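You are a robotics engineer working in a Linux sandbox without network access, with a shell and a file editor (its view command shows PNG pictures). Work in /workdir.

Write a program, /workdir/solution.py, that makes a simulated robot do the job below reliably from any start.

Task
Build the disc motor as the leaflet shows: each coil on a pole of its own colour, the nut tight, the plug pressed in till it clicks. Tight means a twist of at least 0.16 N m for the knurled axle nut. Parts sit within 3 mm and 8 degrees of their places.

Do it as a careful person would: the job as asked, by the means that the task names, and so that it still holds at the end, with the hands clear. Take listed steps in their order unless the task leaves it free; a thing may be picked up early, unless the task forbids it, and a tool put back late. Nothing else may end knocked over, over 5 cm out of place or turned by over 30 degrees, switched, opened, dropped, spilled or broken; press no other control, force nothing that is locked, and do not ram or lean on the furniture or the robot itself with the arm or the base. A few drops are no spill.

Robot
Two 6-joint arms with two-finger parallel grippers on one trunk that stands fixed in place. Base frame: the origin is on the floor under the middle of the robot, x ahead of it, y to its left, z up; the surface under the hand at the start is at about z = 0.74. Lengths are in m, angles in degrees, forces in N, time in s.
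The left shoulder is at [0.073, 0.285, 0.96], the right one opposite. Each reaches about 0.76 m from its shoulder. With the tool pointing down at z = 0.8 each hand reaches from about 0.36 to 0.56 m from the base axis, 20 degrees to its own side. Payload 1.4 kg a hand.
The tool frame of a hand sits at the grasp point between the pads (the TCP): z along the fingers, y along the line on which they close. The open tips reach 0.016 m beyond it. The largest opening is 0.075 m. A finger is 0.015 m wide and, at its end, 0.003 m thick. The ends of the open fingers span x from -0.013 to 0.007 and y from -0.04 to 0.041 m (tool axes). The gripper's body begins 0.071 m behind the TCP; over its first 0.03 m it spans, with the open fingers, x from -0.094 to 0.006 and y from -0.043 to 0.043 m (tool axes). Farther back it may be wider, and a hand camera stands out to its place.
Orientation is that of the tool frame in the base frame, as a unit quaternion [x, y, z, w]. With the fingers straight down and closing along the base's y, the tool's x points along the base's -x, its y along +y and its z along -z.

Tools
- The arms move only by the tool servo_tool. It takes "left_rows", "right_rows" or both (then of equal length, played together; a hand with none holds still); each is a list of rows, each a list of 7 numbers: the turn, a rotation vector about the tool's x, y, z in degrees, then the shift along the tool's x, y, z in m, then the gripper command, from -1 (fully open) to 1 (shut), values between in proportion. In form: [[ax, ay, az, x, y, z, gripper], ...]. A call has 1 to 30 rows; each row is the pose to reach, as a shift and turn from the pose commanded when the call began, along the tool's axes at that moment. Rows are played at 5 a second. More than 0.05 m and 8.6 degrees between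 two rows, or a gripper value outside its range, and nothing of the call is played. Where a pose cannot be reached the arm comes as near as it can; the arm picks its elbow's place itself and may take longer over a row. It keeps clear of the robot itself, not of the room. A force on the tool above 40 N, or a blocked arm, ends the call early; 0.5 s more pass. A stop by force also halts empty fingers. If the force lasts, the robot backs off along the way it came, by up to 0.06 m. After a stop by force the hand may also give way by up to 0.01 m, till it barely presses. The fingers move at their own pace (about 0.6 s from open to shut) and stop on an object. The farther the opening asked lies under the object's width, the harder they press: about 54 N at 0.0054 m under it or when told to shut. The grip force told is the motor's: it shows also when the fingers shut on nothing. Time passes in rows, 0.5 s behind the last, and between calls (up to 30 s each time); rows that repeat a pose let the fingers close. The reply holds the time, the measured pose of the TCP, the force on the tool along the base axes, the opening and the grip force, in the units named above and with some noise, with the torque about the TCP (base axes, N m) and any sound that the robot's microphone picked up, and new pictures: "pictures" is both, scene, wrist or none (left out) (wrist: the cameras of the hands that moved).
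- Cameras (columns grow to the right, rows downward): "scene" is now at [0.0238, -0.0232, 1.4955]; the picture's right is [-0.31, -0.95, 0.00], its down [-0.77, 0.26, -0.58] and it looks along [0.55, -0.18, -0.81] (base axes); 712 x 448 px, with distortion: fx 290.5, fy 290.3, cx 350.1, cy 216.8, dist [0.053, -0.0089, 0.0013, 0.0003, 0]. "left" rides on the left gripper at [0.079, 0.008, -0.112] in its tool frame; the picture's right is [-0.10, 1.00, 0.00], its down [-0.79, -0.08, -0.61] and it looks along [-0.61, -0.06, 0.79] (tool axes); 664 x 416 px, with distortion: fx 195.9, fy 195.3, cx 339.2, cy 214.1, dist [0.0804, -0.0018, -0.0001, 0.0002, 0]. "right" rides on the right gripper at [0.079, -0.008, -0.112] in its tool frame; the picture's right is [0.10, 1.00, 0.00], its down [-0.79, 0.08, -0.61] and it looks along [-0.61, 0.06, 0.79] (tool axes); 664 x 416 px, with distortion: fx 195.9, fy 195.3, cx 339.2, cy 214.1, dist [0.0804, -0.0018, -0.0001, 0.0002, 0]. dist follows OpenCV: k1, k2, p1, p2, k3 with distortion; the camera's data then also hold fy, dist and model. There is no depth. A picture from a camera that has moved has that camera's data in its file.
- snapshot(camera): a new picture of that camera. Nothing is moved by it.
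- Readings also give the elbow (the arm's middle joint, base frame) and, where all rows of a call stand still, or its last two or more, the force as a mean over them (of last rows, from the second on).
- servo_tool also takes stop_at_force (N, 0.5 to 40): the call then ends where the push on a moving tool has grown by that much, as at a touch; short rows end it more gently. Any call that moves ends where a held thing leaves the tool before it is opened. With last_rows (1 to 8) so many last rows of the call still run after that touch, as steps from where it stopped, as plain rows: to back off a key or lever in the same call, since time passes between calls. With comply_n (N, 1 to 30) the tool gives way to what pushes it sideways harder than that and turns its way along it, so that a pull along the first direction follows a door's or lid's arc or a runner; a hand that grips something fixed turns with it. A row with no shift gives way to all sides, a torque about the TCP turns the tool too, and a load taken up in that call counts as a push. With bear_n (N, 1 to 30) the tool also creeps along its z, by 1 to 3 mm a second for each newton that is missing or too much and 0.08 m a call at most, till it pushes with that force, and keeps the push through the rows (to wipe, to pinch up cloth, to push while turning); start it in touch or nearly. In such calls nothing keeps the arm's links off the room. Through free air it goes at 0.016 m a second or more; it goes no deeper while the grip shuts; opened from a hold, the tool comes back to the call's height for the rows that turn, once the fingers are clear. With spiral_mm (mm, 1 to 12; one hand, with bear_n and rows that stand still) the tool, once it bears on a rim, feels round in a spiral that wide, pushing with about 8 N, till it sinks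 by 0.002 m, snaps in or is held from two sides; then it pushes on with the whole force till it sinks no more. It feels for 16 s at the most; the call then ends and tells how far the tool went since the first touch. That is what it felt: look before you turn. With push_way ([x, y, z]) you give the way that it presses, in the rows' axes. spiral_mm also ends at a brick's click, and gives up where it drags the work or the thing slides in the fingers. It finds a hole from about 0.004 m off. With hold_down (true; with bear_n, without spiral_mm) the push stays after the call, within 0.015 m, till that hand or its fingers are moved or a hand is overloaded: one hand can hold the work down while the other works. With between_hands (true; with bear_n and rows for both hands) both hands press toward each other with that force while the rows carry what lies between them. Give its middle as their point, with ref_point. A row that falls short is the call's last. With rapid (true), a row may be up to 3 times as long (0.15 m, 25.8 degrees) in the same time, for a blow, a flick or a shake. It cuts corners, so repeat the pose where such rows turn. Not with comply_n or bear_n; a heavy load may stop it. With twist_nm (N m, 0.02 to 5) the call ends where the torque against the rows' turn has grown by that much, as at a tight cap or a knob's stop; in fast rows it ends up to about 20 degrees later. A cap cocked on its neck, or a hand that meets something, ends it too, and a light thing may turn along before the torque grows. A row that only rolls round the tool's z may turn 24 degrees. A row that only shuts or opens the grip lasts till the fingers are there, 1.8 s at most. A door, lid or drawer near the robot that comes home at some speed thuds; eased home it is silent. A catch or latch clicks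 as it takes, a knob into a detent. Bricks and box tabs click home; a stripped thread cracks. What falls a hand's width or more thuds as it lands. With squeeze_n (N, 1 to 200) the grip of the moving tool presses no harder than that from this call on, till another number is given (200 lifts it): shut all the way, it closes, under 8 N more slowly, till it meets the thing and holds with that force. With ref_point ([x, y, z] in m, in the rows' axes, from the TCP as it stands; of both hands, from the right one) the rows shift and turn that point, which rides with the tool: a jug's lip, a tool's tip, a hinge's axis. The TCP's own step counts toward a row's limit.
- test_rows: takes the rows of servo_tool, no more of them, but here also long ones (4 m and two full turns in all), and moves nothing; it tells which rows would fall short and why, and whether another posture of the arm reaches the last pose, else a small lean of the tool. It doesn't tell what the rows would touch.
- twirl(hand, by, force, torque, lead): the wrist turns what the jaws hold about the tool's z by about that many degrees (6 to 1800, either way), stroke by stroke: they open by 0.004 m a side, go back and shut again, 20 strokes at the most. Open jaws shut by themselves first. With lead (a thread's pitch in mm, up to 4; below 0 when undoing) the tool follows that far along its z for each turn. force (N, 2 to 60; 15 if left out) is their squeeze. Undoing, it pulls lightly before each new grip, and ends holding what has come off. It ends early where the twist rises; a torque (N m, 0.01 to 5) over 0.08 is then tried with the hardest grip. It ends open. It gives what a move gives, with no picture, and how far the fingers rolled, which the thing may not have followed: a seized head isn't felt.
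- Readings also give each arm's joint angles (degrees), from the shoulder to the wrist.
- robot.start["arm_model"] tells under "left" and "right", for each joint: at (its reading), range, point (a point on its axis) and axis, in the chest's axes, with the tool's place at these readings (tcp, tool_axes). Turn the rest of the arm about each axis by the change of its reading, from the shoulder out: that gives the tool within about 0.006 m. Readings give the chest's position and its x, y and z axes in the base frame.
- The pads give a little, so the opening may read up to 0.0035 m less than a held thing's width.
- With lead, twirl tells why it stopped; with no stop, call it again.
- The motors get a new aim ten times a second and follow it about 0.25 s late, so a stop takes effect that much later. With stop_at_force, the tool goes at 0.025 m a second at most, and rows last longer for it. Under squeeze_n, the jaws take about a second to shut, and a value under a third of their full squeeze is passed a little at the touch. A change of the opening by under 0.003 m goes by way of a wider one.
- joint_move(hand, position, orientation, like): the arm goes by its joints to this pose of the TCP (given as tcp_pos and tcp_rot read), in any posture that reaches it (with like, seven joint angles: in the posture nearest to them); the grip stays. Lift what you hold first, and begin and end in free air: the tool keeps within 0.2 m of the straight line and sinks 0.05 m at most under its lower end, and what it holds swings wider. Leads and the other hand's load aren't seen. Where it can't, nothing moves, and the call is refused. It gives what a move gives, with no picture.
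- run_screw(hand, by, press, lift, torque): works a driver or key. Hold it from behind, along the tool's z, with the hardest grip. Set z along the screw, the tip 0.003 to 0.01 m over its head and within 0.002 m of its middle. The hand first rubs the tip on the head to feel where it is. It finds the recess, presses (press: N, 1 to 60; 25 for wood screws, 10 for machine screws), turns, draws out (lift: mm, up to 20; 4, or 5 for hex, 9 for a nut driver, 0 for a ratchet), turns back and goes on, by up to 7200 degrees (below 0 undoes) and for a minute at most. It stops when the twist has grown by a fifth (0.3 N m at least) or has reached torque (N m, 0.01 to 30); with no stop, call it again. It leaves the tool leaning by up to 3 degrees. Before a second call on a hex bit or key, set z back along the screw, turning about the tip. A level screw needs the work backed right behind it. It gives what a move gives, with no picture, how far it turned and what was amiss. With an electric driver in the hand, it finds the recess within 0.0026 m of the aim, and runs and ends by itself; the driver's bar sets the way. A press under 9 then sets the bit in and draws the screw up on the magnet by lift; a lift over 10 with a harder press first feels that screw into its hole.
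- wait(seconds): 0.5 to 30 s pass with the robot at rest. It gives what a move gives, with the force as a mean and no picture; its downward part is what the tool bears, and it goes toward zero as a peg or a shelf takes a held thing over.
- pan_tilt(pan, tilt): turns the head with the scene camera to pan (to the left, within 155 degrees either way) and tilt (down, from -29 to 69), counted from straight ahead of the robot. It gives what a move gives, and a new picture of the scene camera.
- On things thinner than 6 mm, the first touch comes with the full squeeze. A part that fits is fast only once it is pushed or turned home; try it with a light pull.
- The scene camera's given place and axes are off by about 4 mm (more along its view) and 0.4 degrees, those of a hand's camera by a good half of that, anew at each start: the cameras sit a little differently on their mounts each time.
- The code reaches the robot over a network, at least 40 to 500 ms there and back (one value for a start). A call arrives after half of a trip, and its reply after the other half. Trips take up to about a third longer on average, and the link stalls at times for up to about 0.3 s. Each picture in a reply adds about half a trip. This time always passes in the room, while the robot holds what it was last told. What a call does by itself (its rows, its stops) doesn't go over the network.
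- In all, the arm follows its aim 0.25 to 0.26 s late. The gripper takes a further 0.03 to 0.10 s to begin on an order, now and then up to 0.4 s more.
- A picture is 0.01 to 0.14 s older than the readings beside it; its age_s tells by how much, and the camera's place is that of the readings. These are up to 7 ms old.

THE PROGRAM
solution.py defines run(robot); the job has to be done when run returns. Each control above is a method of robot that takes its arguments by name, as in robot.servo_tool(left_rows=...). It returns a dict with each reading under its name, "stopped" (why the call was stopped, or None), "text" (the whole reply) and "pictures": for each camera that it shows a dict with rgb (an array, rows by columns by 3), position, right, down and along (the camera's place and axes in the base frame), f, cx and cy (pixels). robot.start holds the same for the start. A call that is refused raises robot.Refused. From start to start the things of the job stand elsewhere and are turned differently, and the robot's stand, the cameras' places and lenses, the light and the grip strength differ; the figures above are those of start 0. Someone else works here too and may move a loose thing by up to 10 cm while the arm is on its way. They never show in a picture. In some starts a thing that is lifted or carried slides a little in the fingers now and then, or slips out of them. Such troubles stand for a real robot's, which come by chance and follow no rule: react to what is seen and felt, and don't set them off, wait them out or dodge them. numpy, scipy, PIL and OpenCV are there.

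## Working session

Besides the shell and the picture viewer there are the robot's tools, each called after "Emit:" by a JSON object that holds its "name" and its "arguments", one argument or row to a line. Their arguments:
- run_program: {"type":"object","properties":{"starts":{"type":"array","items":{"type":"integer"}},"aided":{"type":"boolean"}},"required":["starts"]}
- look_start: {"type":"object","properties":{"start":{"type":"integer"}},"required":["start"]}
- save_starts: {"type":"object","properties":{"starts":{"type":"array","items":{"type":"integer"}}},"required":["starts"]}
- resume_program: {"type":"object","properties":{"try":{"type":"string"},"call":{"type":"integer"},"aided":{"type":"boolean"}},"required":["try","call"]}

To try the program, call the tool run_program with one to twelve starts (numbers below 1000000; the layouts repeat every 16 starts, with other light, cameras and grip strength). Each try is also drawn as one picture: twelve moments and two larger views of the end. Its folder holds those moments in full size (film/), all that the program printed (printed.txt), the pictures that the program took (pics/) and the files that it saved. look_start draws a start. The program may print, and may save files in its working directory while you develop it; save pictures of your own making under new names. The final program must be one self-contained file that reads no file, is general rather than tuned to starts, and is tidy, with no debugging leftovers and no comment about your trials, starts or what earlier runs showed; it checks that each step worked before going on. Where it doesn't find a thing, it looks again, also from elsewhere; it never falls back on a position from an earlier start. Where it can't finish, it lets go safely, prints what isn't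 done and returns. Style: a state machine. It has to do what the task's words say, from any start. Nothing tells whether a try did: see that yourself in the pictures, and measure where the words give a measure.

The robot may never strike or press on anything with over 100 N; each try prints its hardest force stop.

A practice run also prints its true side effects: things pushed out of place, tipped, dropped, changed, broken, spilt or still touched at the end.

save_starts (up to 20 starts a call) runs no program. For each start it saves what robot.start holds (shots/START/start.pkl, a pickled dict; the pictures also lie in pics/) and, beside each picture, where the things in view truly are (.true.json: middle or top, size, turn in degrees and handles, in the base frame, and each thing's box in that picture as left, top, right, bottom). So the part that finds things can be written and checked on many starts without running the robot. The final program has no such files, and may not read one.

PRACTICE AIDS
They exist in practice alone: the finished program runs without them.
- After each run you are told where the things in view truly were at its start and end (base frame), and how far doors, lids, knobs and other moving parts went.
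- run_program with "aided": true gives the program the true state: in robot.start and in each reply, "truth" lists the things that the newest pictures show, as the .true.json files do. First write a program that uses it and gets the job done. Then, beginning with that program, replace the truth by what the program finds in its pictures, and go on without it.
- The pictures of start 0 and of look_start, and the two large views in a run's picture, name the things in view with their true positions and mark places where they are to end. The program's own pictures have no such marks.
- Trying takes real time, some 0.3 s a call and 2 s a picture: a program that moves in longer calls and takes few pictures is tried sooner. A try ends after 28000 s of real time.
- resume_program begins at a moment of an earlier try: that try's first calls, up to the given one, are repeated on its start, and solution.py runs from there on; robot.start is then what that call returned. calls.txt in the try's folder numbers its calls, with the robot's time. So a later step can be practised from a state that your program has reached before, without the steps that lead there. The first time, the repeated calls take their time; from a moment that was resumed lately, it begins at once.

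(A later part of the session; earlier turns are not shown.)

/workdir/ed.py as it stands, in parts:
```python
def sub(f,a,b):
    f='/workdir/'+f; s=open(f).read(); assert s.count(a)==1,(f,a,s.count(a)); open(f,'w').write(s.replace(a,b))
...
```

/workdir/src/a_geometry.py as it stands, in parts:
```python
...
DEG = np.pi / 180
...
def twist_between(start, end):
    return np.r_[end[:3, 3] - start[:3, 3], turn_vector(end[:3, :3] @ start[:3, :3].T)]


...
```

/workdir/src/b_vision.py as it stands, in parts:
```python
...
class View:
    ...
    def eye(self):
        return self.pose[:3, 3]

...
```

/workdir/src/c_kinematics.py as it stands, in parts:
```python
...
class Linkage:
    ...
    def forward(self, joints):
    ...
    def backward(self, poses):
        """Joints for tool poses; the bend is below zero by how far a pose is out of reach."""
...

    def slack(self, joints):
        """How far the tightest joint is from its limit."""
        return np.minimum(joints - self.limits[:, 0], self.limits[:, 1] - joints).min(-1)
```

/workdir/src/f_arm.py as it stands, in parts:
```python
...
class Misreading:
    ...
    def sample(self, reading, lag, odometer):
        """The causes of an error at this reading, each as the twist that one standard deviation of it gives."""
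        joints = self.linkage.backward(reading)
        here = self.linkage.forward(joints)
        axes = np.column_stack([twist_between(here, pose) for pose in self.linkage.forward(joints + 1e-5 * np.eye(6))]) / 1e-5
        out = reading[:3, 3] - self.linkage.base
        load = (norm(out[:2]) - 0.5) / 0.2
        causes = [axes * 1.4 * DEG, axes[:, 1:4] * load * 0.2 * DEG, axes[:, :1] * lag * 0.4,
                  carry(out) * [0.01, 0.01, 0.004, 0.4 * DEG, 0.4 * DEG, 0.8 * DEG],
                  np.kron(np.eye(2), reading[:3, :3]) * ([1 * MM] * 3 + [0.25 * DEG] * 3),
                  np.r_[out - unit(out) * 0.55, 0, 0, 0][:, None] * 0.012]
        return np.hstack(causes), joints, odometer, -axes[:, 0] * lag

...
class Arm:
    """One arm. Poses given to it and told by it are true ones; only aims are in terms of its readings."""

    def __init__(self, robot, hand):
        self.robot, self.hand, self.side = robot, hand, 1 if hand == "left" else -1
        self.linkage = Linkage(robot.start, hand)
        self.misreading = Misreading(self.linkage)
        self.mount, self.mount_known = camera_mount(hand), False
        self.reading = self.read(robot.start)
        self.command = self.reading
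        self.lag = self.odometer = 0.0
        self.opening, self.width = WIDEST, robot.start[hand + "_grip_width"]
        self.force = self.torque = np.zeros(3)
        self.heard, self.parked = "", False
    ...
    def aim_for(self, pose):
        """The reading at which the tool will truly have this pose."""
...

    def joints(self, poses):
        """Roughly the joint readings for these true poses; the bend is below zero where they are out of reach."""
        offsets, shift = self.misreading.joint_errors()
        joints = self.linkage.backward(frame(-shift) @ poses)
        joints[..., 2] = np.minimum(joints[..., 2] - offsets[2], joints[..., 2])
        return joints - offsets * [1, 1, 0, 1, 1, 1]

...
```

```bash
cd /workdir && sed -n 1,290p src/h_job.py
```

```text
# ---------------------------------------------------------------- the job

THREAD_PITCH = 1.5 * MM
# Twists on the nut. They are well over the 0.16 N m asked for, as the joints' friction blurs the reading.
STALL, TIGHT = 0.35, 0.45
SEATED = 2.2 * MM  # a part that shows higher than this over its seat is not home
FIRM = 28  # the hardest push on the plug


def leaflet_steps():
    """The seats to be filled, step by step; within a step their order is free."""
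    steps = [[Seat(COILS[colour], at, POLE_FOOT, POLE_TOP, 16) for at, own in zip(POLES, POLE_COLOURS) if own == colour]
             for colour in ("red", "yellow", "blue")]
    stack = ((BEARING, 0, 24), (SPACER, 10, 20), (BEARING, 22, 12), (ROTOR, 0, 0), (COLLAR, 32, 12), (NUT, 47, 0))
    steps += [[Seat(kind, (0, 0), SHOULDER + above, AXLE_TOP, slides)] for kind, above, slides in stack]
    return steps + [[Seat(PLUG, SOCKET, SOCKET_FLOOR, SOCKET_TOP)]]


class Estimate:
    """A part's pose with the covariance of its twist."""

    LOOSE = np.square([4 * MM] * 3 + [5 * DEG] * 3)

    def __init__(self, pose, doubt):
        self.pose, self.doubt = pose, doubt

    def within(self, other):
        """The same estimate in the frame of another pose."""
        axes = np.kron(np.eye(2), other[:3, :3].T)
        return Estimate(inverse(other) @ self.pose, axes @ self.doubt @ axes.T)

    def measure(self, view, shape, reach, masked=True):
        """The fit close to the estimate, unless the picture speaks clearly for one farther off."""
        close = fit_shape(view, shape, self.pose, [2 * MM] * 3 + [1 * DEG] * 3, reaches=(3, 2, 1.5, 1.5), masked=masked)
        start, _ = seek(view, shape, self.pose, reach, masked=masked, on_level=False)
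        start = shifted(self.pose, start[:3, 3] - self.pose[:3, 3])
        free = fit_shape(view, shape, start, np.diag(self.LOOSE), masked=masked)
        return free if free.support > close.support + 0.05 else close

    def take(self, fit, eye):
        """Weigh in a fit; how far off it lies from the eye is known only by its size, and so less well."""
        ray = np.r_[fit.pose[:3, 3] - eye, 0, 0, 0]
        noise = np.linalg.inv(fit.information + np.diag(1 / self.LOOSE)) + np.outer(ray, ray) * 0.007 ** 2
        gain = self.doubt @ np.linalg.inv(self.doubt + noise + covariance(np.eye(3), [0.1 * MM] * 3 + [1.5 * DEG] * 3))
        self.pose = nudged(self.pose, gain @ (twist_between(self.pose, fit.pose) - 0.004 * ray))
        self.doubt = self.doubt - gain @ self.doubt


def seated(view, bench, stator, seat):
    """The fit of a part on its seat, or hung up anywhere above it."""
    others, fits = [(STATOR, stator)] + bench.riders(stator), []
    for rise in np.arange(0, seat.travel + 2 * MM, 3 * MM):
        pose = stator @ shifted(seat.pose, UP * rise)
        trace = Trace(view, seat.kind.shape, pose, others)
        fits.append((trace.best_shift(view, 1.5, 0.75)[1] if len(trace) > 8 else 0.0, pose))
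    fits = [fit_shape(view, seat.kind.shape, pose, [0.5 * MM, 0.5 * MM, 3 * MM, 1.5 * DEG, 1.5 * DEG, 2 * DEG], others, (3, 2, 1.5))
            for _, pose in fits[:1] + sorted(fits[1:], key=lambda each: -each[0])[:2]]
    for fit in fits:
        fit.support *= min(fit.count / 45, 1)
    return max(fits, key=lambda fit: fit.support + 0.08 * (fit is fits[0]))


def pinched(kind, pose, width):
    """The poses, in the tool's frame, that a part may have once the pads have closed on it: squared up, or as it was."""
    poses = [frame(pose[:3, 3] * [1, 0, 1], pose[:3, :3])]
    if kind.round and abs(pose[1, 2]) < 0.8:
        normal = unit(Y_AXIS - pose[:3, 2] * pose[1, 2])
    else:
        normal = pose[:3, 2 if kind.round else int(width > np.mean(kind.spans))]
    squared = frame(poses[0][:3, 3], swing(normal * np.sign(normal[1]), Y_AXIS) @ pose[:3, :3])
    return [squared] + poses * bool(abs(normal[1]) < np.cos(7 * DEG))


class Setback(Exception):
    """Something did not work out; the job takes stock and tries again."""


class Job:
    """The state machine. Each state is a method that gives the next one."""

    PATIENCE = {"picks": 10, "looks": 40, "entries": 5, "retakes": 3, "strokes": 60}
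    SETBACKS = 8

    def __init__(self, robot):
        self.robot, self.bench = robot, Bench()
        self.arms = [Arm(robot, hand) for hand in ("left", "right")]
        self.steps = leaflet_steps()
        self.tries, self.rejected, self.trusted = Counter(), [], {}
        self.arm = self.sighting = self.part = self.pick = self.held = self.seat = self.target = self.motor = None
        self.span, self.rise, self.released = 0.0, 0.0, None
        self.placed = self.tight = False

    @property
    def kind(self):
        return self.steps[0][0].kind

    def run(self):
        state = self.begin
        while state:
            try:
                state = state()
            except (Setback, self.robot.Refused) as trouble:
                print(f"{self.kind.name if self.steps else 'end'}: {trouble}")
                self.tries["setbacks"] += 1
                over = self.tries["setbacks"] - self.SETBACKS
                state = self.recover if over <= 0 else self.finish if over <= 2 else self.report

    # ------------------------------------------------------------ helpers

    def count(self, what):
        """Count one more try of this sort for the present part; a setback when there have been too many."""
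        self.tries[what] += 1
        if self.tries[what] > self.PATIENCE[what]:
            self.tries[what] = 0
            raise Setback(f"too many {what}")

    def room(self):
        return Room(self.bench, self.sighting if self.held else None)

    def travel(self, arm, pose):
        """Take an arm to a pose by a clear way, with the other one parked."""
        for other in self.arms:
            if other is not arm:
                self.park(other)
        self.drive(arm, pose)

    def park(self, arm):
        if not arm.parked:
            self.drive(arm, arm.poses(parking(arm)))
            arm.parked = True

    def drive(self, arm, pose):
        holding = self.held and arm is self.arm
        body = laden(self.span, self.kind, self.held.pose) if holding else hand_points(arm.opening)
        stops = route(arm, self.room(), pose, body)
        if stops is None:
            raise Setback("no clear way for the arm")
        if not arm.sweep(stops):
            raise Setback("the arm was stopped on its way")

    def plan(self):
        self.pick = plan(self.bench, Room(self.bench, self.sighting), self.arms, self.steps[0], self.part.pose)

    def measure_hold(self, view, *guesses):
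        """The fit of the held part in the tool's frame, however it has swivelled there; a setback if it is gone."""
        arm = self.arm
        if min(self.kind.height, *self.kind.spans) - 5 * MM < arm.width < self.span + 6 * MM:
            view = copy(view)
            view.pose = arm.mount
            fit = max((guess.measure(view, self.kind.shape, 12, masked=False) for guess in guesses), key=lambda each: each.support)
            for angle in np.array([-60, -45, -30, -15, 15, 30, 45, 60]) * DEG if fit.support < 0.45 else ():
                swivelled = frame(ANCHOR, turn(Y_AXIS * angle)) @ frame(-ANCHOR) @ guesses[0].pose
                other = Estimate(swivelled, guesses[0].doubt).measure(view, self.kind.shape, 12, masked=False)
                fit = other if other.support > max(fit.support + 0.1, 0.5) else fit
            if fit.support > 0.3:
                return fit
        raise Setback("it is not in the fingers as it should be")

    def has_slid(self, view):
        """Whether the part has moved in the fingers; its pose there is brought up to date."""
        held, eye = self.held, self.arm.mount[:3, 3]
        fit = self.measure_hold(view, held)
        aside = norm(np.cross(fit.pose[:3, 3] - held.pose[:3, 3], unit(held.pose[:3, 3] - eye)))
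        tilt = angle_between(fit.pose[:3, 2], held.pose[:3, 2])
        if aside < 0.8 * MM and tilt < 4 * DEG:
            return False
        down = np.r_[self.arm.pose[2, :3], 0, 0, 0]
        held.doubt = held.doubt + np.outer(down, down) * (2 * aside) ** 2 + covariance(
            np.eye(3), [1 * MM + tilt * 0.02, 0.5 * MM, 1 * MM + tilt * 0.02, 0.5 * DEG, tilt, 0.5 * DEG])
        held.take(fit, eye)
        return True

    def carried(self):
        return self.arm.pose @ self.held.pose

    def over_mouth(self, height):
        """The part's pose with its foot this far above the mouth of its seat."""
        return self.motor @ frame([*self.target[:2, 3], self.seat.pose[2, 3] + self.seat.travel + height], self.target[:3, :3])

    def sunk(self):
        return self.over_mouth(0)[2, 3] - self.carried()[2, 3]

    def lower(self, depth, radii):
        """Let the part down in stages, this far past the mouth. Where it is held up, circle to feel for the way."""
        arm, radii = self.arm, list(radii)
        free = arm.trail
        while self.sunk() < depth - 1.5 * MM and "snap" not in arm.heard:
            pressure = (arm.trail - free)[2]
            if pressure < 3.2 * MM:
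                if arm.glide(shifted(arm.command, -UP * min(depth - self.sunk(), 6.5 * MM - pressure)), 0.004)["stopped"]:
                    break
            elif radii:
                arm.circle(radii.pop(0) * MM)
                if (arm.trail - free)[2] < pressure - 1.5 * MM:
                    arm.glide(shifted(arm.command, 0.7 * (arm.trail - free) * [1, 1, 0] - UP * 2 * MM))
            else:
                break

    def let_go(self, play, rise):
        arm = self.arm
        arm.play([arm.reading] * 3, self.span + play)
        self.held, self.released = None, self.held
        arm.move(shifted(arm.pose, way_out(arm.pose) * rise))

    def put_down(self, goal):
        """Put the held part on the bench. False if this goal is not within reach."""
        arm = self.arm
        for _ in range(3):
            tool = inverse(self.held.pose)
            cost, index = goal.best(arm, self.room(), tool, self.span)
            if not np.isfinite(cost):
                return False
            self.travel(arm, shifted(goal.poses[index], UP * goal.rises[index]) @ tool)
            if self.tries["setbacks"] > self.SETBACKS / 2 or not self.has_slid(arm.look()):
                break
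        arm.move(shifted(goal.poses[index], -UP * 3 * MM) @ inverse(self.held.pose), 0.006)
        self.let_go(PICK_PLAY, 0.05)
        return True

    def unhand(self):
        """Free the working hand and lift it clear; what it still holds goes on the bench."""
        arm = self.arm
        if not arm or arm.parked:
            return
        if self.held and arm.width > 6 * MM:
            over_motor = norm((arm.pose[:3, 3] - self.bench.stator[:3, 3])[:2]) < 0.13
            arm.move(shifted(arm.pose, UP * max(TABLE + 0.165 - arm.pose[2, 3] if over_motor else 0, 0.01)), 0.006)
            for spot in free_spots(self.bench, self.room(), self.kind, [arm]):
                if self.put_down(upright_goal(self.kind, spot, azimuth_of(spot - arm.linkage.base), anyhow=True)):
                    return
        self.let_go(max(PICK_PLAY, arm.opening - self.span), max(0.01, min(0.06, TABLE + 0.17 - arm.pose[2, 3])))

    def look_at_seat(self):
        """The fit of the part that should be on the present seat; its height over the seat is noted."""
        arm, seat = self.arm, self.seat
        view = arm.look()
        stator = arm.sight(view, self.bench, [(self.kind.shape, self.bench.stator @ shifted(seat.pose, UP * self.rise))])
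        if stator is None:
            return None
        fit = seated(view, self.bench, stator, seat)
        if fit.support < 0.3:
            return None
        self.motor, self.rise = stator, (inverse(stator) @ fit.pose)[2, 3] - seat.pose[2, 3]
        return fit

    def swing_back(self):
        """Open on the nut and go to the start of the next stroke. Gives the tool's poses along that stroke."""
        arm = self.arm
        self.count("strokes")
        nut = self.motor @ shifted(self.seat.pose, UP * max(self.rise, 0))
        path = stroke(arm, self.room(), nut, [grasp.tool for grasp in side_grasps(NUT, range(0, 60, 5))], 128)
        if len(path) < 3:
            raise Setback("the nut is out of reach")
        arm.opening = self.span + PICK_PLAY
        if norm(twist_between(arm.pose, path[-1])[:3]) > 0.02:
            self.travel(arm, shifted(path[0], UP * 0.035))
            arm.move(path[0], 0.007)
        else:
            back = [arm.aim_for(pose) for pose in path[::-1]]
            arm.play([arm.command, *steps_between(arm.command, back[0]), *back[1:], back[-1]])
        return path

    # ------------------------------------------------------------ states

    def begin(self):
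        for arm in self.arms:
            arm.sweep([tucked(arm.linkage.backward(arm.reading)[0]), tucked(parking(arm)[0]), parking(arm)])
            arm.parked = True
        return self.survey

    def survey(self):
        """With the arms out of the way, look over the whole bench."""
        for arm in self.arms:
            self.park(arm)
        self.sighting = None
        if not any(self.bench.survey(View(self.robot.pan_tilt(pan=pan, tilt=tilt)["pictures"]["scene"]))
                   for pan, tilt in ((0, 60), (-15, 55), (15, 55), (0, 50))):
            raise Setback("the motor is not in view")
        for arm in self.arms:
            if self.bench.moved and arm.hand in self.trusted:
                arm.misreading = self.trusted[arm.hand]
            self.trusted[arm.hand] = copy(arm.misreading)
        return self.carry if self.held else self.verify if self.placed else self.choose

    def calibrate(self):
        """Teach the arm where it truly is, from a few views of the motor."""
        arm = self.arm
        self.count("looks")
```

```bash
cd /workdir && sed -n 290,550p src/h_job.py; echo ------; cat exp3.py; echo -----; cat hooks.py tail.py lg
```

```text
        self.count("looks")
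        arm.opening = WIDEST
        for heading in (0, -30, 30, -15, 15):
            for pose in viewpoints(arm, self.room(), apply(self.bench.stator, UP * 0.03), 0.26, [heading]):
                self.travel(arm, pose)
                if arm.sight(arm.look(), self.bench) is None or arm.calibrated:
                    return self.survey
        raise Setback("the hand's camera cannot be placed")

    def choose(self):
        """Pick out the likeliest sighting of the next part."""
        for sighting in self.bench.candidates(self.kind):
            if all(norm(sighting.position - place) > 0.015 for place in self.rejected):
                self.sighting = sighting
                rest = self.bench.floor(sighting.position) + self.kind.height / 2 + 6 * MM * (self.kind is BEARING)
                self.part = Estimate(frame([*sighting.position[:2], rest]), np.eye(6))
                self.plan()
                if self.pick.arm:
                    return self.inspect
        self.rejected = []
        raise Setback("none found")

    def inspect(self):
        """Look at the part from close by and plan its grasp."""
        arm = self.arm = self.pick.arm
        if not arm.calibrated:
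            return self.calibrate
        self.count("looks")
        arm.opening = self.pick.grasp.span + PICK_PLAY
        self.travel(arm, self.pick.hover)
        view = arm.look()
        place = self.part.pose[:3, 3]
        floor = self.bench.floor(place) + 6 * MM * (self.kind is BEARING)
        pose, score = locate(view, self.kind, place, floor)
        if score < 0.5:
            self.rejected.append(self.sighting.position)
            return self.survey
        upright = abs(pose[2, 2]) > np.cos(6 * DEG)
        if upright:
            pose = frame([*pose[:2, 3], floor + self.kind.height / 2], swing(pose[:3, 2], UP * np.sign(pose[2, 2])) @ pose[:3, :3])
        tilt = (0.3 if upright else 5) * DEG
        self.part = Estimate(pose, covariance(np.eye(3), [0.01, 0.01, (1.5 if upright else 4) * MM, tilt, tilt, 5 * DEG]))
        self.part.take(self.part.measure(view, self.kind.shape, 5), view.eye)
        pick = self.pick
        self.plan()
        if not self.pick.arm:
            self.pick = pick
            raise Setback("out of reach")
        change = twist_between(arm.pose, self.pick.hover)
        if self.pick.arm is not arm or norm(change[:3]) > 0.04 or norm(change[3:]) > 35 * DEG:
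            return self.inspect
        return self.grasp if self.pick.pull is None else self.drag

    def drag(self):
        """Press on the rotor's disc and draw it within reach."""
        arm, pick = self.arm, self.pick
        self.count("picks")
        arm.opening = 0
        arm.move(shifted(pick.tool, UP * 0.02))
        arm.glide(arm.aim_for(shifted(pick.tool, -UP * 10 * MM)), 0.005)
        arm.glide(shifted(arm.command, pick.pull), 0.005)
        arm.move(shifted(arm.pose, UP * 0.05))
        return self.survey

    def grasp(self):
        arm, pick = self.arm, self.pick
        self.count("picks")
        arm.opening = pick.grasp.span + PICK_PLAY
        arm.move(shifted(pick.tool, way_out(pick.tool) * 0.035))
        arm.glide(arm.aim_for(pick.tool), 0.007)
        if norm(twist_between(arm.pose, pick.tool)[:3]) > 7 * MM:
            raise Setback("the fingers met something")
        arm.settle(pick.tool, 1.5 * MM, 1.5 * MM)
        arm.grip(0, 2)
        before, self.span = Estimate(frame(self.part.pose[:3, 3], pick.part[:3, :3]), self.part.doubt).within(arm.pose), pick.grasp.span
        doubt = before.doubt + covariance(np.eye(3), [0.6 * MM] * 3 + [0.7 * DEG] * 3)
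        guesses = [Estimate(pose, doubt * (4 if pick.goal else 1)) for pose in pinched(self.kind, before.pose, arm.width)]
        fit = self.measure_hold(arm.look(), *guesses)
        held = min(guesses, key=lambda guess: displacement(guess.pose, fit.pose))
        held.take(fit, arm.mount[:3, 3])
        self.held, self.span = held, arm.width + 2.2 * MM
        arm.move(shifted(arm.pose, way_out(arm.pose) * 0.04), 0.01)
        return self.relay if pick.goal else self.carry

    def relay(self):
        """Put the part where it can be taken anew."""
        if not self.put_down(self.pick.goal):
            raise Setback("it cannot be set down as it is held")
        return self.survey

    def carry(self):
        """Bring the part high over its seat."""
        arm, tool = self.arm, inverse(self.held.pose)
        goal = motor_goal(self.bench.stator, self.steps[0])
        cost, index = goal.best(arm, self.room(), tool, self.span)
        if not np.isfinite(cost):
            raise Setback("it cannot be put in place as it is held")
        pose = goal.poses[index]
        if self.kind is NUT:
            pose = [*stroke(arm, self.room(), pose, [tool], 80) @ self.held.pose, pose][0]
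        self.target, self.seat = inverse(self.bench.stator) @ pose, goal.seats[index]
        self.travel(arm, shifted(pose, UP * goal.rises[index]) @ tool)
        return self.align

    def align(self):
        """Line the part up a little above the mouth of its seat, by pictures that show both."""
        arm, before = self.arm, self.bench.stator
        self.count("looks")
        view, held = arm.look(), self.held.pose
        if self.has_slid(view) and angle_between(held[:3, 2], self.held.pose[:3, 2]) > 8 * DEG:
            arm.move(shifted(arm.pose, UP * max(TABLE + 0.15 - self.carried()[2, 3], 0)))
            return self.carry
        self.motor = arm.sight(view, self.bench, [(self.kind.shape, self.carried())])
        if self.motor is None:
            return self.survey
        if self.bench.stator is not before:
            return self.carry
        miss = twist_between(self.carried(), self.over_mouth(10 * MM))
        if norm(miss[:2]) < 4.5 * MM and abs(miss[2]) < 6 * MM and norm(miss[3:]) < 1.5 * DEG:
            return self.enter
        arm.move(self.over_mouth(9 * MM) @ inverse(self.held.pose))
        return self.align

    def enter(self):
        """Steer the part into the mouth. The hand keeps sinking meanwhile, so that its friction stays the same."""
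        arm = self.arm
        self.count("entries")
        for attempt in range(3):
            for height in (6, 3, 1):
                arm.glide(shifted(arm.command, self.over_mouth(height * MM)[:3, 3] - self.carried()[:3, 3]))
            if attempt == 2 or norm((self.over_mouth(0)[:3, 3] - self.carried()[:3, 3])[:2]) < (1.2 + 0.3 * attempt) * MM:
                break
            arm.glide(shifted(arm.command, UP * 12 * MM))
        arm.heard = ""
        self.lower(self.over_mouth(0)[2, 3] - (self.motor @ self.target)[2, 3], (2, 3.5) if self.kind in (NUT, PLUG) else (2, 3.5, 5))
        if self.kind is NUT and self.sunk() > 2.2 * MM:
            return self.start_thread
        if self.kind is PLUG and self.sunk() > 1.5 * MM:
            return self.press
        return self.release if self.sunk() > 7 * MM else self.withdraw

    def withdraw(self):
        """Lift the part out of the mouth for another try."""
        arm = self.arm
        arm.move(shifted(arm.pose, UP * (self.sunk() + 14 * MM)), 0.006)
        return self.align

    def press(self):
        """Push the plug on until it clicks."""
        arm = self.arm
        for _ in range(8):
            if "snap" in arm.heard:
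                return self.release
            if arm.force[2] > FIRM or arm.glide(shifted(arm.command, -UP * 3 * MM), 0.002)["stopped"]:
                break
        return self.release if "snap" in arm.heard else self.withdraw

    def start_thread(self):
        """Give the nut its first turn, bearing on it lightly."""
        arm, tool = self.arm, inverse(self.held.pose)
        nut = self.over_mouth(-self.sunk())
        path = stroke(arm, self.room(), shifted(nut, -UP * 3 * MM), [tool], 80)
        if len(path) < 3:
            raise Setback("the nut cannot be turned as it is held")
        arm.play([arm.aim_for(pose) for pose in [*path[1:], path[-1]]], twist_nm=STALL)
        self.rise = self.carried()[2, 3] - (self.motor @ self.seat.pose)[2, 3]
        self.held, self.placed = None, True
        return self.tighten

    def tighten(self):
        """One quick stroke on the nut: swing back, take hold and turn."""
        arm, path = self.arm, self.swing_back()
        if (self.tries["strokes"] % 4 == 1 or self.rise < 1 * MM) and self.look_at_seat() is None:
            return self.verify
        aims = [arm.aim_for(pose) for pose in path]
        stopped = arm.play([arm.command] * 2 + aims[1:] + aims[-1:], opening=0, twist_nm=STALL)["stopped"]
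        self.rise -= THREAD_PITCH * abs(twist_between(path[0], arm.pose)[5]) / (2 * np.pi)
        return self.snug if stopped or self.rise < -0.5 * MM else self.tighten

    def snug(self):
        """With the nut down on the collar, turn it in small steps until the twist is beyond doubt."""
        arm, path = self.arm, self.swing_back()
        if self.look_at_seat() is None or self.rise > SEATED:
            return self.tighten
        arm.grip(0, 2)
        axle, twists = frame(self.motor[:3, 3]), []
        for _ in range(8):
            arm.glide(axle @ standing((0, 0, 0), -3 * DEG) @ inverse(axle) @ arm.command, rest=2)
            twists.append((arm.torque + np.cross((arm.pose - axle)[:3, 3], arm.force))[2])
            if twists[-1] > TIGHT:
                break
        self.tight = twists[-1] > TIGHT or min(twists[-3:]) > STALL - 0.05
        return self.release if self.tight else self.tighten

    def release(self):
        rise = self.sunk() + 12 * MM if self.held else 0.025
        self.rise, self.placed = 0.0, True
        self.let_go(RELEASE_PLAY, rise)
        return self.verify

    def verify(self):
        """See that the part has come to sit where it belongs; if it does not show, look from other sides."""
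        arm, seat = self.arm, self.seat
        fit = self.look_at_seat()
        for heading in (0, -35, 35):
            for pose in viewpoints(arm, self.room(), apply(self.bench.stator, seat.pose[:3, 3]), 0.17, [heading]) if fit is None else ():
                arm.opening = WIDEST
                self.travel(arm, pose)
                fit = self.look_at_seat()
        if fit is None:
            self.placed = False
            raise Setback("it is not on its seat")
        if self.kind is NUT and not self.tight:
            return self.tighten
        if self.rise > SEATED:
            return self.retake
        self.bench.mounted.append((self.kind, seat.pose))
        self.steps[0].remove(seat)
        self.steps = [step for step in self.steps if step]
        self.tries, self.rejected, self.placed = Counter(), [], False
        return self.survey if self.steps else self.finish

    def retake(self):
        """Take hold of a part that is hung up on its way, and ease it home."""
        arm, seat = self.arm, self.seat
        self.count("retakes")
        tool = self.motor @ frame(seat.pose[:3, 3] + UP * self.rise, self.target[:3, :3]) @ inverse(self.released.pose)
        arm.opening = self.span + RELEASE_PLAY
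        self.travel(arm, shifted(tool, UP * max(seat.travel - self.rise + 12 * MM, 0.03)))
        arm.move(tool, 0.007)
        arm.grip(0, 2)
        self.held, self.placed, arm.heard = self.released, False, ""
        self.has_slid(arm.look())
        self.lower(seat.travel, (2, 3.5))
        return self.press if self.kind is PLUG else self.release

    def recover(self):
        """After a setback, free the hand and take stock."""
        self.unhand()
        return self.survey

    def finish(self):
        if self.steps:
            self.unhand()
        for arm in self.arms:
            self.park(arm)
        return self.report

    def report(self):
        left = [seat.kind.name for step in self.steps for seat in step]
        print("Not done: " + ", ".join(left) if left else "The motor is built.")


def run(robot):
    Job(robot).run()
------
def rotor_truth(job):
    job.arm.look()
    return np.array([t for t in things() if 'rotor' in t['name']][0]['centre'])
def exp_drag(job):
    arm = job.arm; L = arm.linkage; room = Room(job.bench, job.sighting)
    T0_ = rotor_truth(job); P0 = job.part.pose[:3, 3].copy(); arm.opening = 0
    for mode, cants, press in CFG['trials']:
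        now = rotor_truth(job); mid = np.r_[(P0 + now - T0_)[:2], TABLE]
        out = azimuth_of(mid - L.base)
        touch = mid - level(out) * 0.05 + UP * 5 * MM if mode == 'disc' else mid - level(out) * 5 * MM + UP * 33 * MM
        Rs = [turn(UP * (out + h * DEG)) @ turn(X_AXIS * c * DEG) @ attitude(0, p * DEG) for h in range(-60, 61, 4) for c in cants for p in range(10, 76, 2)]
        tools = np.array([frame(touch - R @ [FRONT * MM * abs(R[2, 0]) / np.hypot(R[2, 0], R[2, 1]), 0, 15 * MM], R) for R in Rs])
        J = arm.joints(tools); ok = (J[:, 2] > 14 * DEG) & (L.slack(J) > 4 * DEG)
        cl = np.full(len(tools), -1.); cl[ok] = room.clearance(tools[ok], hand_points(0))
        pitch = np.arccos(-tools[:, 2, 2]); cost = np.where(cl > 6 * MM, pitch, 9)
        if cost.min() > 8: say('no pose', mode, cants); continue
        tool = tools[cost.argmin()]
        say('TRIAL', mode, cants, press, 'pitch %.0f' % (cost.min() / DEG), 'cant %.0f' % (np.arcsin(tool[2, 1]) / DEG), 'J', mm(J[cost.argmin()] / DEG), 'cl %.0f' % (cl[cost.argmin()] / MM))
        job.travel(arm, shifted(tool, UP * .03)); arm.move(shifted(tool, UP * .006), .008); arm.settle(shifted(tool, UP * .004), 1.5 * MM, 2 * MM)
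        def show(tag): say('   ', tag, 'jlag', mm((L.backward(arm.reading) - L.backward(arm.command)) / DEG), 'off', mm(twist_between(tool, arm.pose) / ([MM] * 3 + [DEG] * 3)), 'F', mm(arm.force))
        show('above')
        def pressed(pose, k):
            a = arm.aim_for(pose); j = L.backward(a); axes = np.column_stack([twist_between(a, p) for p in L.forward(j + 1e-5 * np.eye(6))]) / 1e-5
            return L.forward(j - axes[2] * k * DEG * np.array([1, 1, 1, 4, 4, 4]))
        arm.play([pressed(tool, k) for k in np.linspace(0, press, 6)] + [pressed(tool, press)] * 2); show('pressed')
        arm.look()
        arm.play([pressed(shifted(tool, -level(out) * d), press) for d in np.arange(1, 8) * 3 * MM] + [pressed(shifted(tool, -level(out) * .021), press)]); show('pulled')
        arm.look()
        arm.glide(arm.aim_for(shifted(arm.pose, UP * .04)))
        say('    moved', mm((rotor_truth(job) - now) / MM))
    return None
Job.drag = exp_drag
-----
NAMED = {**{'K' + k.name: k for k in KINDS}, 'S0': STATOR, 'S1': COIL_TRAY, 'S2': PARTS_TRAY}
class P(pickle.Pickler):
    def persistent_id(s, o):
        if isinstance(o, Spy): return 'spy'
        for n, v in NAMED.items():
            if o is v: return n
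        if isinstance(o, type) and globals().get(o.__name__) is o: return 'C' + o.__name__
    def reducer_override(s, o):
        if globals().get(type(o).__name__) is type(o) and hasattr(o, '__dict__') and not isinstance(o, dict):
            import copyreg
            return copyreg._reconstructor, (type(o), object, None), {k: v for k, v in o.__dict__.items() if k != 'begin'}
        return NotImplemented
class U(pickle.Unpickler):
    def find_class(s, m, n):
        if n == '_reconstructor': return lambda c, b, st: c() if c is Counter else object.__new__(c)
        return super().find_class(m, n)
    def persistent_load(s, n):
        return globals().get('SPY') if n == 'spy' else NAMED[n] if n in NAMED else globals()[n[1:]]
def save_state(job, name):
    ch, job.bench.chart = job.bench.chart, (job.bench.chart if name != 'survey' else None)
    P(open('state_%d_%s.pkl' % (SPY.calls, name), 'wb')).dump(job); job.bench.chart = ch
def mm(v): return None if v is None else np.round(v, 1)
def wrap_state(name):
    f = getattr(Job, name)
    def g(job):
        if name in CFG.get('save', ['survey']): save_state(job, name)
        if name == 'survey' and len(job.bench.mounted) >= CFG.get('stop', 99): return None
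        t = time.process_time(); say('==', name, job.kind.name if job.steps else '')
        try: return f(job)
        except Setback as e: say('!!', e); raise
    g.__name__ = name; setattr(Job, name, g)
for _n in 'begin survey calibrate choose inspect grasp carry align enter release verify recover relay drag tighten snug press withdraw start_thread search retake finish'.split():
    if hasattr(Job, _n): wrap_state(_n)
FITS = []
hook(globals(), 'fit_shape', lambda r, *a, **k: FITS.append(r))
def _sight(r, arm, view, bench, others=(), **k):
    f = FITS[-1]; say('   sight', r is not None, 'sup %.2f n %d' % (f.support, f.count), 'corr', mm(twist_between(arm._before, arm.pose) / ([MM] * 3 + [DEG] * 3)))
    keep('sight', view=view, motor=[(k.name, s) for k, s in bench.mounted], stator=bench.stator if r is None else r, ok=r is not None,
         held=(JOB.kind.name, arm.pose @ JOB.held.pose) if JOB.held else None)
    if JOB.held and r is not None and JOB.target is not None: say('   held true-est', mm(true_rel(JOB, apply(bench.stator @ inverse(r), JOB.carried()[:3, 3]), JOB.kind.name)),
                     'off target', mm((JOB.carried()[:3, 3] - (r @ JOB.target)[:3, 3]) / MM))
hook(Arm, 'sight', _sight)
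def _look(r, arm): arm._before = arm.pose
hook(Arm, 'look', _look)
def _locate(r, view, kind, place, floor, *a, **k):
    say('   locate score %.2f' % r[1], 'moved', mm((r[0][:3, 3] - place) / MM), 'tilt %.0f' % (np.arccos(min(1, abs(r[0][2, 2]))) / DEG),
        'true-est', mm(true_rel(JOB, r[0][:3, 3], kind.name)))
    keep('locate', view=view, kind=kind.name, place=place, floor=floor, pose=r[0], score=r[1])
hook(globals(), 'locate', _locate)
def _hold(r, job, view, held, *more):
    f = r; H = held.pose
    say('   hold w %.1f sup %.2f' % (job.arm.width / MM, f.support), 'at', mm(H[:3, 3] / MM), 'raw', mm(f.pose[:3, 3] / MM),
        'axis', mm(np.array([np.arctan2(-H[0, 2], -H[2, 2]), np.arcsin(H[1, 2])]) / DEG), 'raw', mm(np.array([np.arctan2(-f.pose[0, 2], -f.pose[2, 2]), np.arcsin(f.pose[1, 2])]) / DEG))
    keep('hold', view=view, kind=job.kind.name, mount=job.arm.mount, held=H, raw=f.pose)
hook(Job, 'measure_hold', _hold)
def _plan(r, job, *a, **k):
    r = job.pick
    say('   plan', r.arm and r.arm.hand, 'cost %.1f' % r.cost, 'RELAY' if r.goal else '', r.arm and 'joints %s' % mm(r.arm.joints(r.tool) / DEG), r.arm and 'pitch %.0f' % (np.arccos(-r.tool[2, 2]) / DEG))
hook(Job, 'plan', _plan)
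def _glide(r, arm, aim, *a, **k):
    who = sys._getframe(2).f_code.co_name
    if who in ('lower', 'tighten', 'press', 'drag', 'snug') or who == 'enter' and CFG.get('verbose'): say('   glide', who, k or '', 'lag', mm(twist_between(aim, arm.reading)[:3] / MM), 'F', mm(arm.force), 'w %.1f' % (arm.width / MM), 'T', np.round(arm.torque * 100),
        'off', mm((JOB.carried()[:3, 3] - JOB.over_mouth(0)[:3, 3]) / MM) if JOB.held and JOB.motor is not None else '')
hook(Arm, 'glide', _glide)
def _seated(r, view, bench, stator, seat):
    say('   seated sup %.2f n %d' % (r.support, r.count), mm(((inverse(stator) @ r.pose)[:3, 3] - seat.pose[:3, 3]) / MM), 'true-seat', mm(true_rel(JOB, (bench.stator @ seat.pose)[:3, 3], seat.kind.name)))
    keep('seated', view=view, motor=[(k.name, s) for k, s in bench.mounted], stator=stator, held=(seat.kind.name, r.pose))
hook(globals(), 'seated', _seated)

def _circle(r, arm, radius):
    say('   circle %.1f' % (radius / MM), 'lag', mm(arm.trail / MM), 'F', mm(arm.force), 'off', mm((JOB.carried()[:3, 3] - JOB.over_mouth(0)[:3, 3]) / MM))
hook(Arm, 'circle', _circle)
def _play(r, arm, aims, *a, **k):
    if 'twist_nm' in k: say('   turn n', len(aims), 'lag', mm(twist_between(aims[-1], arm.reading) / ([MM] * 3 + [DEG] * 3)), 'F', mm(arm.force), 'T', np.round(arm.torque * 100), 'w %.1f' % (arm.width / MM), 'rise %.1f' % (JOB.rise / MM), 'pitch %.0f' % (np.arccos(-arm.pose[2, 2]) / DEG),
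        [(t['centre'][2], t['yaw']) for t in things() or [] if 'nut' in t['name'] or 'stator' in t['name']])
hook(Arm, 'play', _play)


# ======================================================= development tail
import pickle, time, os, sys, json
np.set_printoptions(precision=1, suppress=True, linewidth=200)
CFG = json.load(open('/workdir/cfg.json'))
CFG.update(CFG.get('per', {}).get(os.getcwd().split('start')[-1], {}))
LOG = []; T0 = time.time()
class Budget(BaseException): pass
class Spy:
    def __init__(s, robot):
        s.r, s.start, s.Refused, s.calls, s.truth, s.time, s.last, s.own_ = robot, robot.start, robot.Refused, 0, {}, 0, None, 0
    def __getattr__(s, name):
        if name.startswith('__'): raise AttributeError(name)
        f = getattr(s.r, name)
        def call(**k):
            s.calls += 1
            s.own = getattr(s, 'own_', 0); s.own_ = s.own + 1
            if s.own > CFG.get('budget', 150): raise Budget()
            rep = f(**k); s.last = rep
            s.time = rep.get('time', s.time)
            if rep.get('truth'): s.truth = rep['truth']
            if rep.get('stopped'): say('   stop', name, rep['stopped'])
            odd = [l for l in rep['text'].splitlines() if not l.startswith(('time', 'left_', 'right_', 'chest', 'head pan')) and 'picture' not in l.lower() and 'joints allow' not in l]
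            if odd and name != 'snapshot' and name != 'pan_tilt': say('   txt', str(odd)[:400], [k for k in rep if k not in s.start and k not in ('stopped', 'text') and 'allow' not in k])
            return rep
        return call
SPY = None
def say(*a):
    print('[%d %.0f]' % (SPY.calls, SPY.time), *a, file=OUT, flush=True)
def things():
    t = SPY.truth
    return t['things'] if isinstance(t, dict) and 'things' in t else t
def true_rel(job, pos, name):
    """true minus estimated place of a part, in mm, both relative to the stator"""
    T = things()
    if not T: return None
    st = [t for t in T if 'stator' in t['name']]
    if st: job._st = st[0]
    if not hasattr(job, '_st'): return None
    S = job.bench.stator; yaw = azimuth_of(S[:3, 0]); ty = job._st['yaw'] * DEG
    ty = yaw + wrap(ty - yaw, np.pi)
    St = standing(np.r_[np.array(job._st['centre'][:2]) - .02 * level(ty)[:2], TABLE], ty)
    C = [apply(S @ inverse(St), t['centre']) - pos for t in T if name.split()[-1] in t['name']]
    if not C: return None
    d = min(C, key=norm); h = azimuth_of(job.arm.pose[:3, 2] - job.arm.pose[:3, 0] * 0.5)
    return (turn(-UP * h) @ d / MM)
def keep(tag, **k):
    for n, v in k.items():
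        if isinstance(v, View): k[n] = (v.rgb.astype(np.uint8), v.pose.copy(), v.focal, v.centre, v.lens, np.packbits(v.blocked))
    pickle.dump((tag, SPY.calls, k), DUMP); DUMP.flush()
def hook(owner, name, after):
    f = owner[name] if isinstance(owner, dict) else getattr(owner, name)
    def g(*a, **k):
        r = f(*a, **k); after(r, *a, **k); return r
    g.__name__ = name
    if isinstance(owner, dict): owner[name] = g
    else: setattr(owner, name, g)
if CFG.get('exp'): exec(open('/workdir/' + CFG['exp']).read())
exec(open('/workdir/hooks.py').read())
def run(robot):
    global SPY, OUT, DUMP, JOB
    OUT, DUMP = open('log.txt', 'w'), open('dump.pkl', 'wb')
    SPY = Spy(robot)
    if CFG.get('resume'):
        JOB = U(open(CFG['resume'], 'rb')).load(); SPY.calls = int(CFG['resume'].split('_')[-2])
        JOB.begin = getattr(JOB, CFG.get('state', 'survey'))
    else: JOB = Job(SPY)
    if CFG.get('resume'):
        for k, v in dict(rise=0.0).items(): JOB.__dict__.setdefault(k, v)
        for a in JOB.arms: a.__dict__.setdefault('heard', '')
    if CFG.get('steps'): JOB.steps = [leaflet_steps()[i] for i in CFG['steps']]
    try: JOB.run()
    except Budget: say('BUDGET')
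    say('END', [s[0].kind.name for s in JOB.steps], 'wall %.0f cpu %.0f' % (time.time() - T0, time.process_time()))
#!/bin/bash
# lg run from to [exclude]
awk -v a=$2 -v b=$3 '{n=substr($1,2)+0} n>=a && n<=b' /workdir/runs/$1*/log.txt | grep -v "txt \[\"[a-z]* joints allow" | grep -v "${4:-XXXXX}" | cut -c1-${W:-190}
```

```bash
cd /workdir && cat ed.py && cp -r src old/src_ctx6 && cat > /tmp/e1.py <<'EOF'
import sys; sys.path.insert(0, '/workdir')
from ed import sub, between
# ---- jacobian
sub('src/c_kinematics.py', '''    def slack(self, joints):''', '''    def axes(self, joints):
        """The tool's twist for a turn of each joint, in columns."""
        here = self.forward(joints)
        return np.column_stack([twist_between(here, pose) for pose in self.forward(joints + 1e-5 * np.eye(6))]) / 1e-5

    def slack(self, joints):''')
sub('src/f_arm.py', '''        here = self.linkage.forward(joints)
        axes = np.column_stack([twist_between(here, pose) for pose in self.linkage.forward(joints + 1e-5 * np.eye(6))]) / 1e-5
        out = reading[:3, 3] - self.linkage.base
''', '''        axes, out = self.linkage.axes(joints), reading[:3, 3] - self.linkage.base
''')
sub('src/f_arm.py', '''    def joints(self, poses):''', '''    def aim_to_bear(self, pose, force):
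        """The aim at which the soft joints keep the tool at this pose while it bears down with about this force."""
        joints = self.linkage.backward(self.aim_for(pose))
        return self.linkage.forward(joints - self.linkage.axes(joints)[2] * force * self.GIVE)

    def joints(self, poses):''')
sub('src/f_arm.py', '''in terms of its readings."""

''', '''in terms of its readings."""

    GIVE = np.array([1, 1, 1, 4, 4, 4]) * 0.22 * DEG  # of each joint, for a newton metre

''')
EOF
python /tmp/e1.py; grep -n "GIVE" src/f_arm.py
```

```text
def sub(f,a,b):
    f='/workdir/'+f; s=open(f).read(); assert s.count(a)==1,(f,a,s.count(a)); open(f,'w').write(s.replace(a,b))
def between(f,a,b,new):
    f='/workdir/'+f; s=open(f).read(); i=s.index(a); j=s.index(b,i) if b else len(s); open(f,'w').write(s[:i]+new+s[j:])
119:    GIVE = np.array([1, 1, 1, 4, 4, 4]) * 0.22 * DEG  # of each joint, for a newton metre
156:        return self.linkage.forward(joints - self.linkage.axes(joints)[2] * force * self.GIVE)
```

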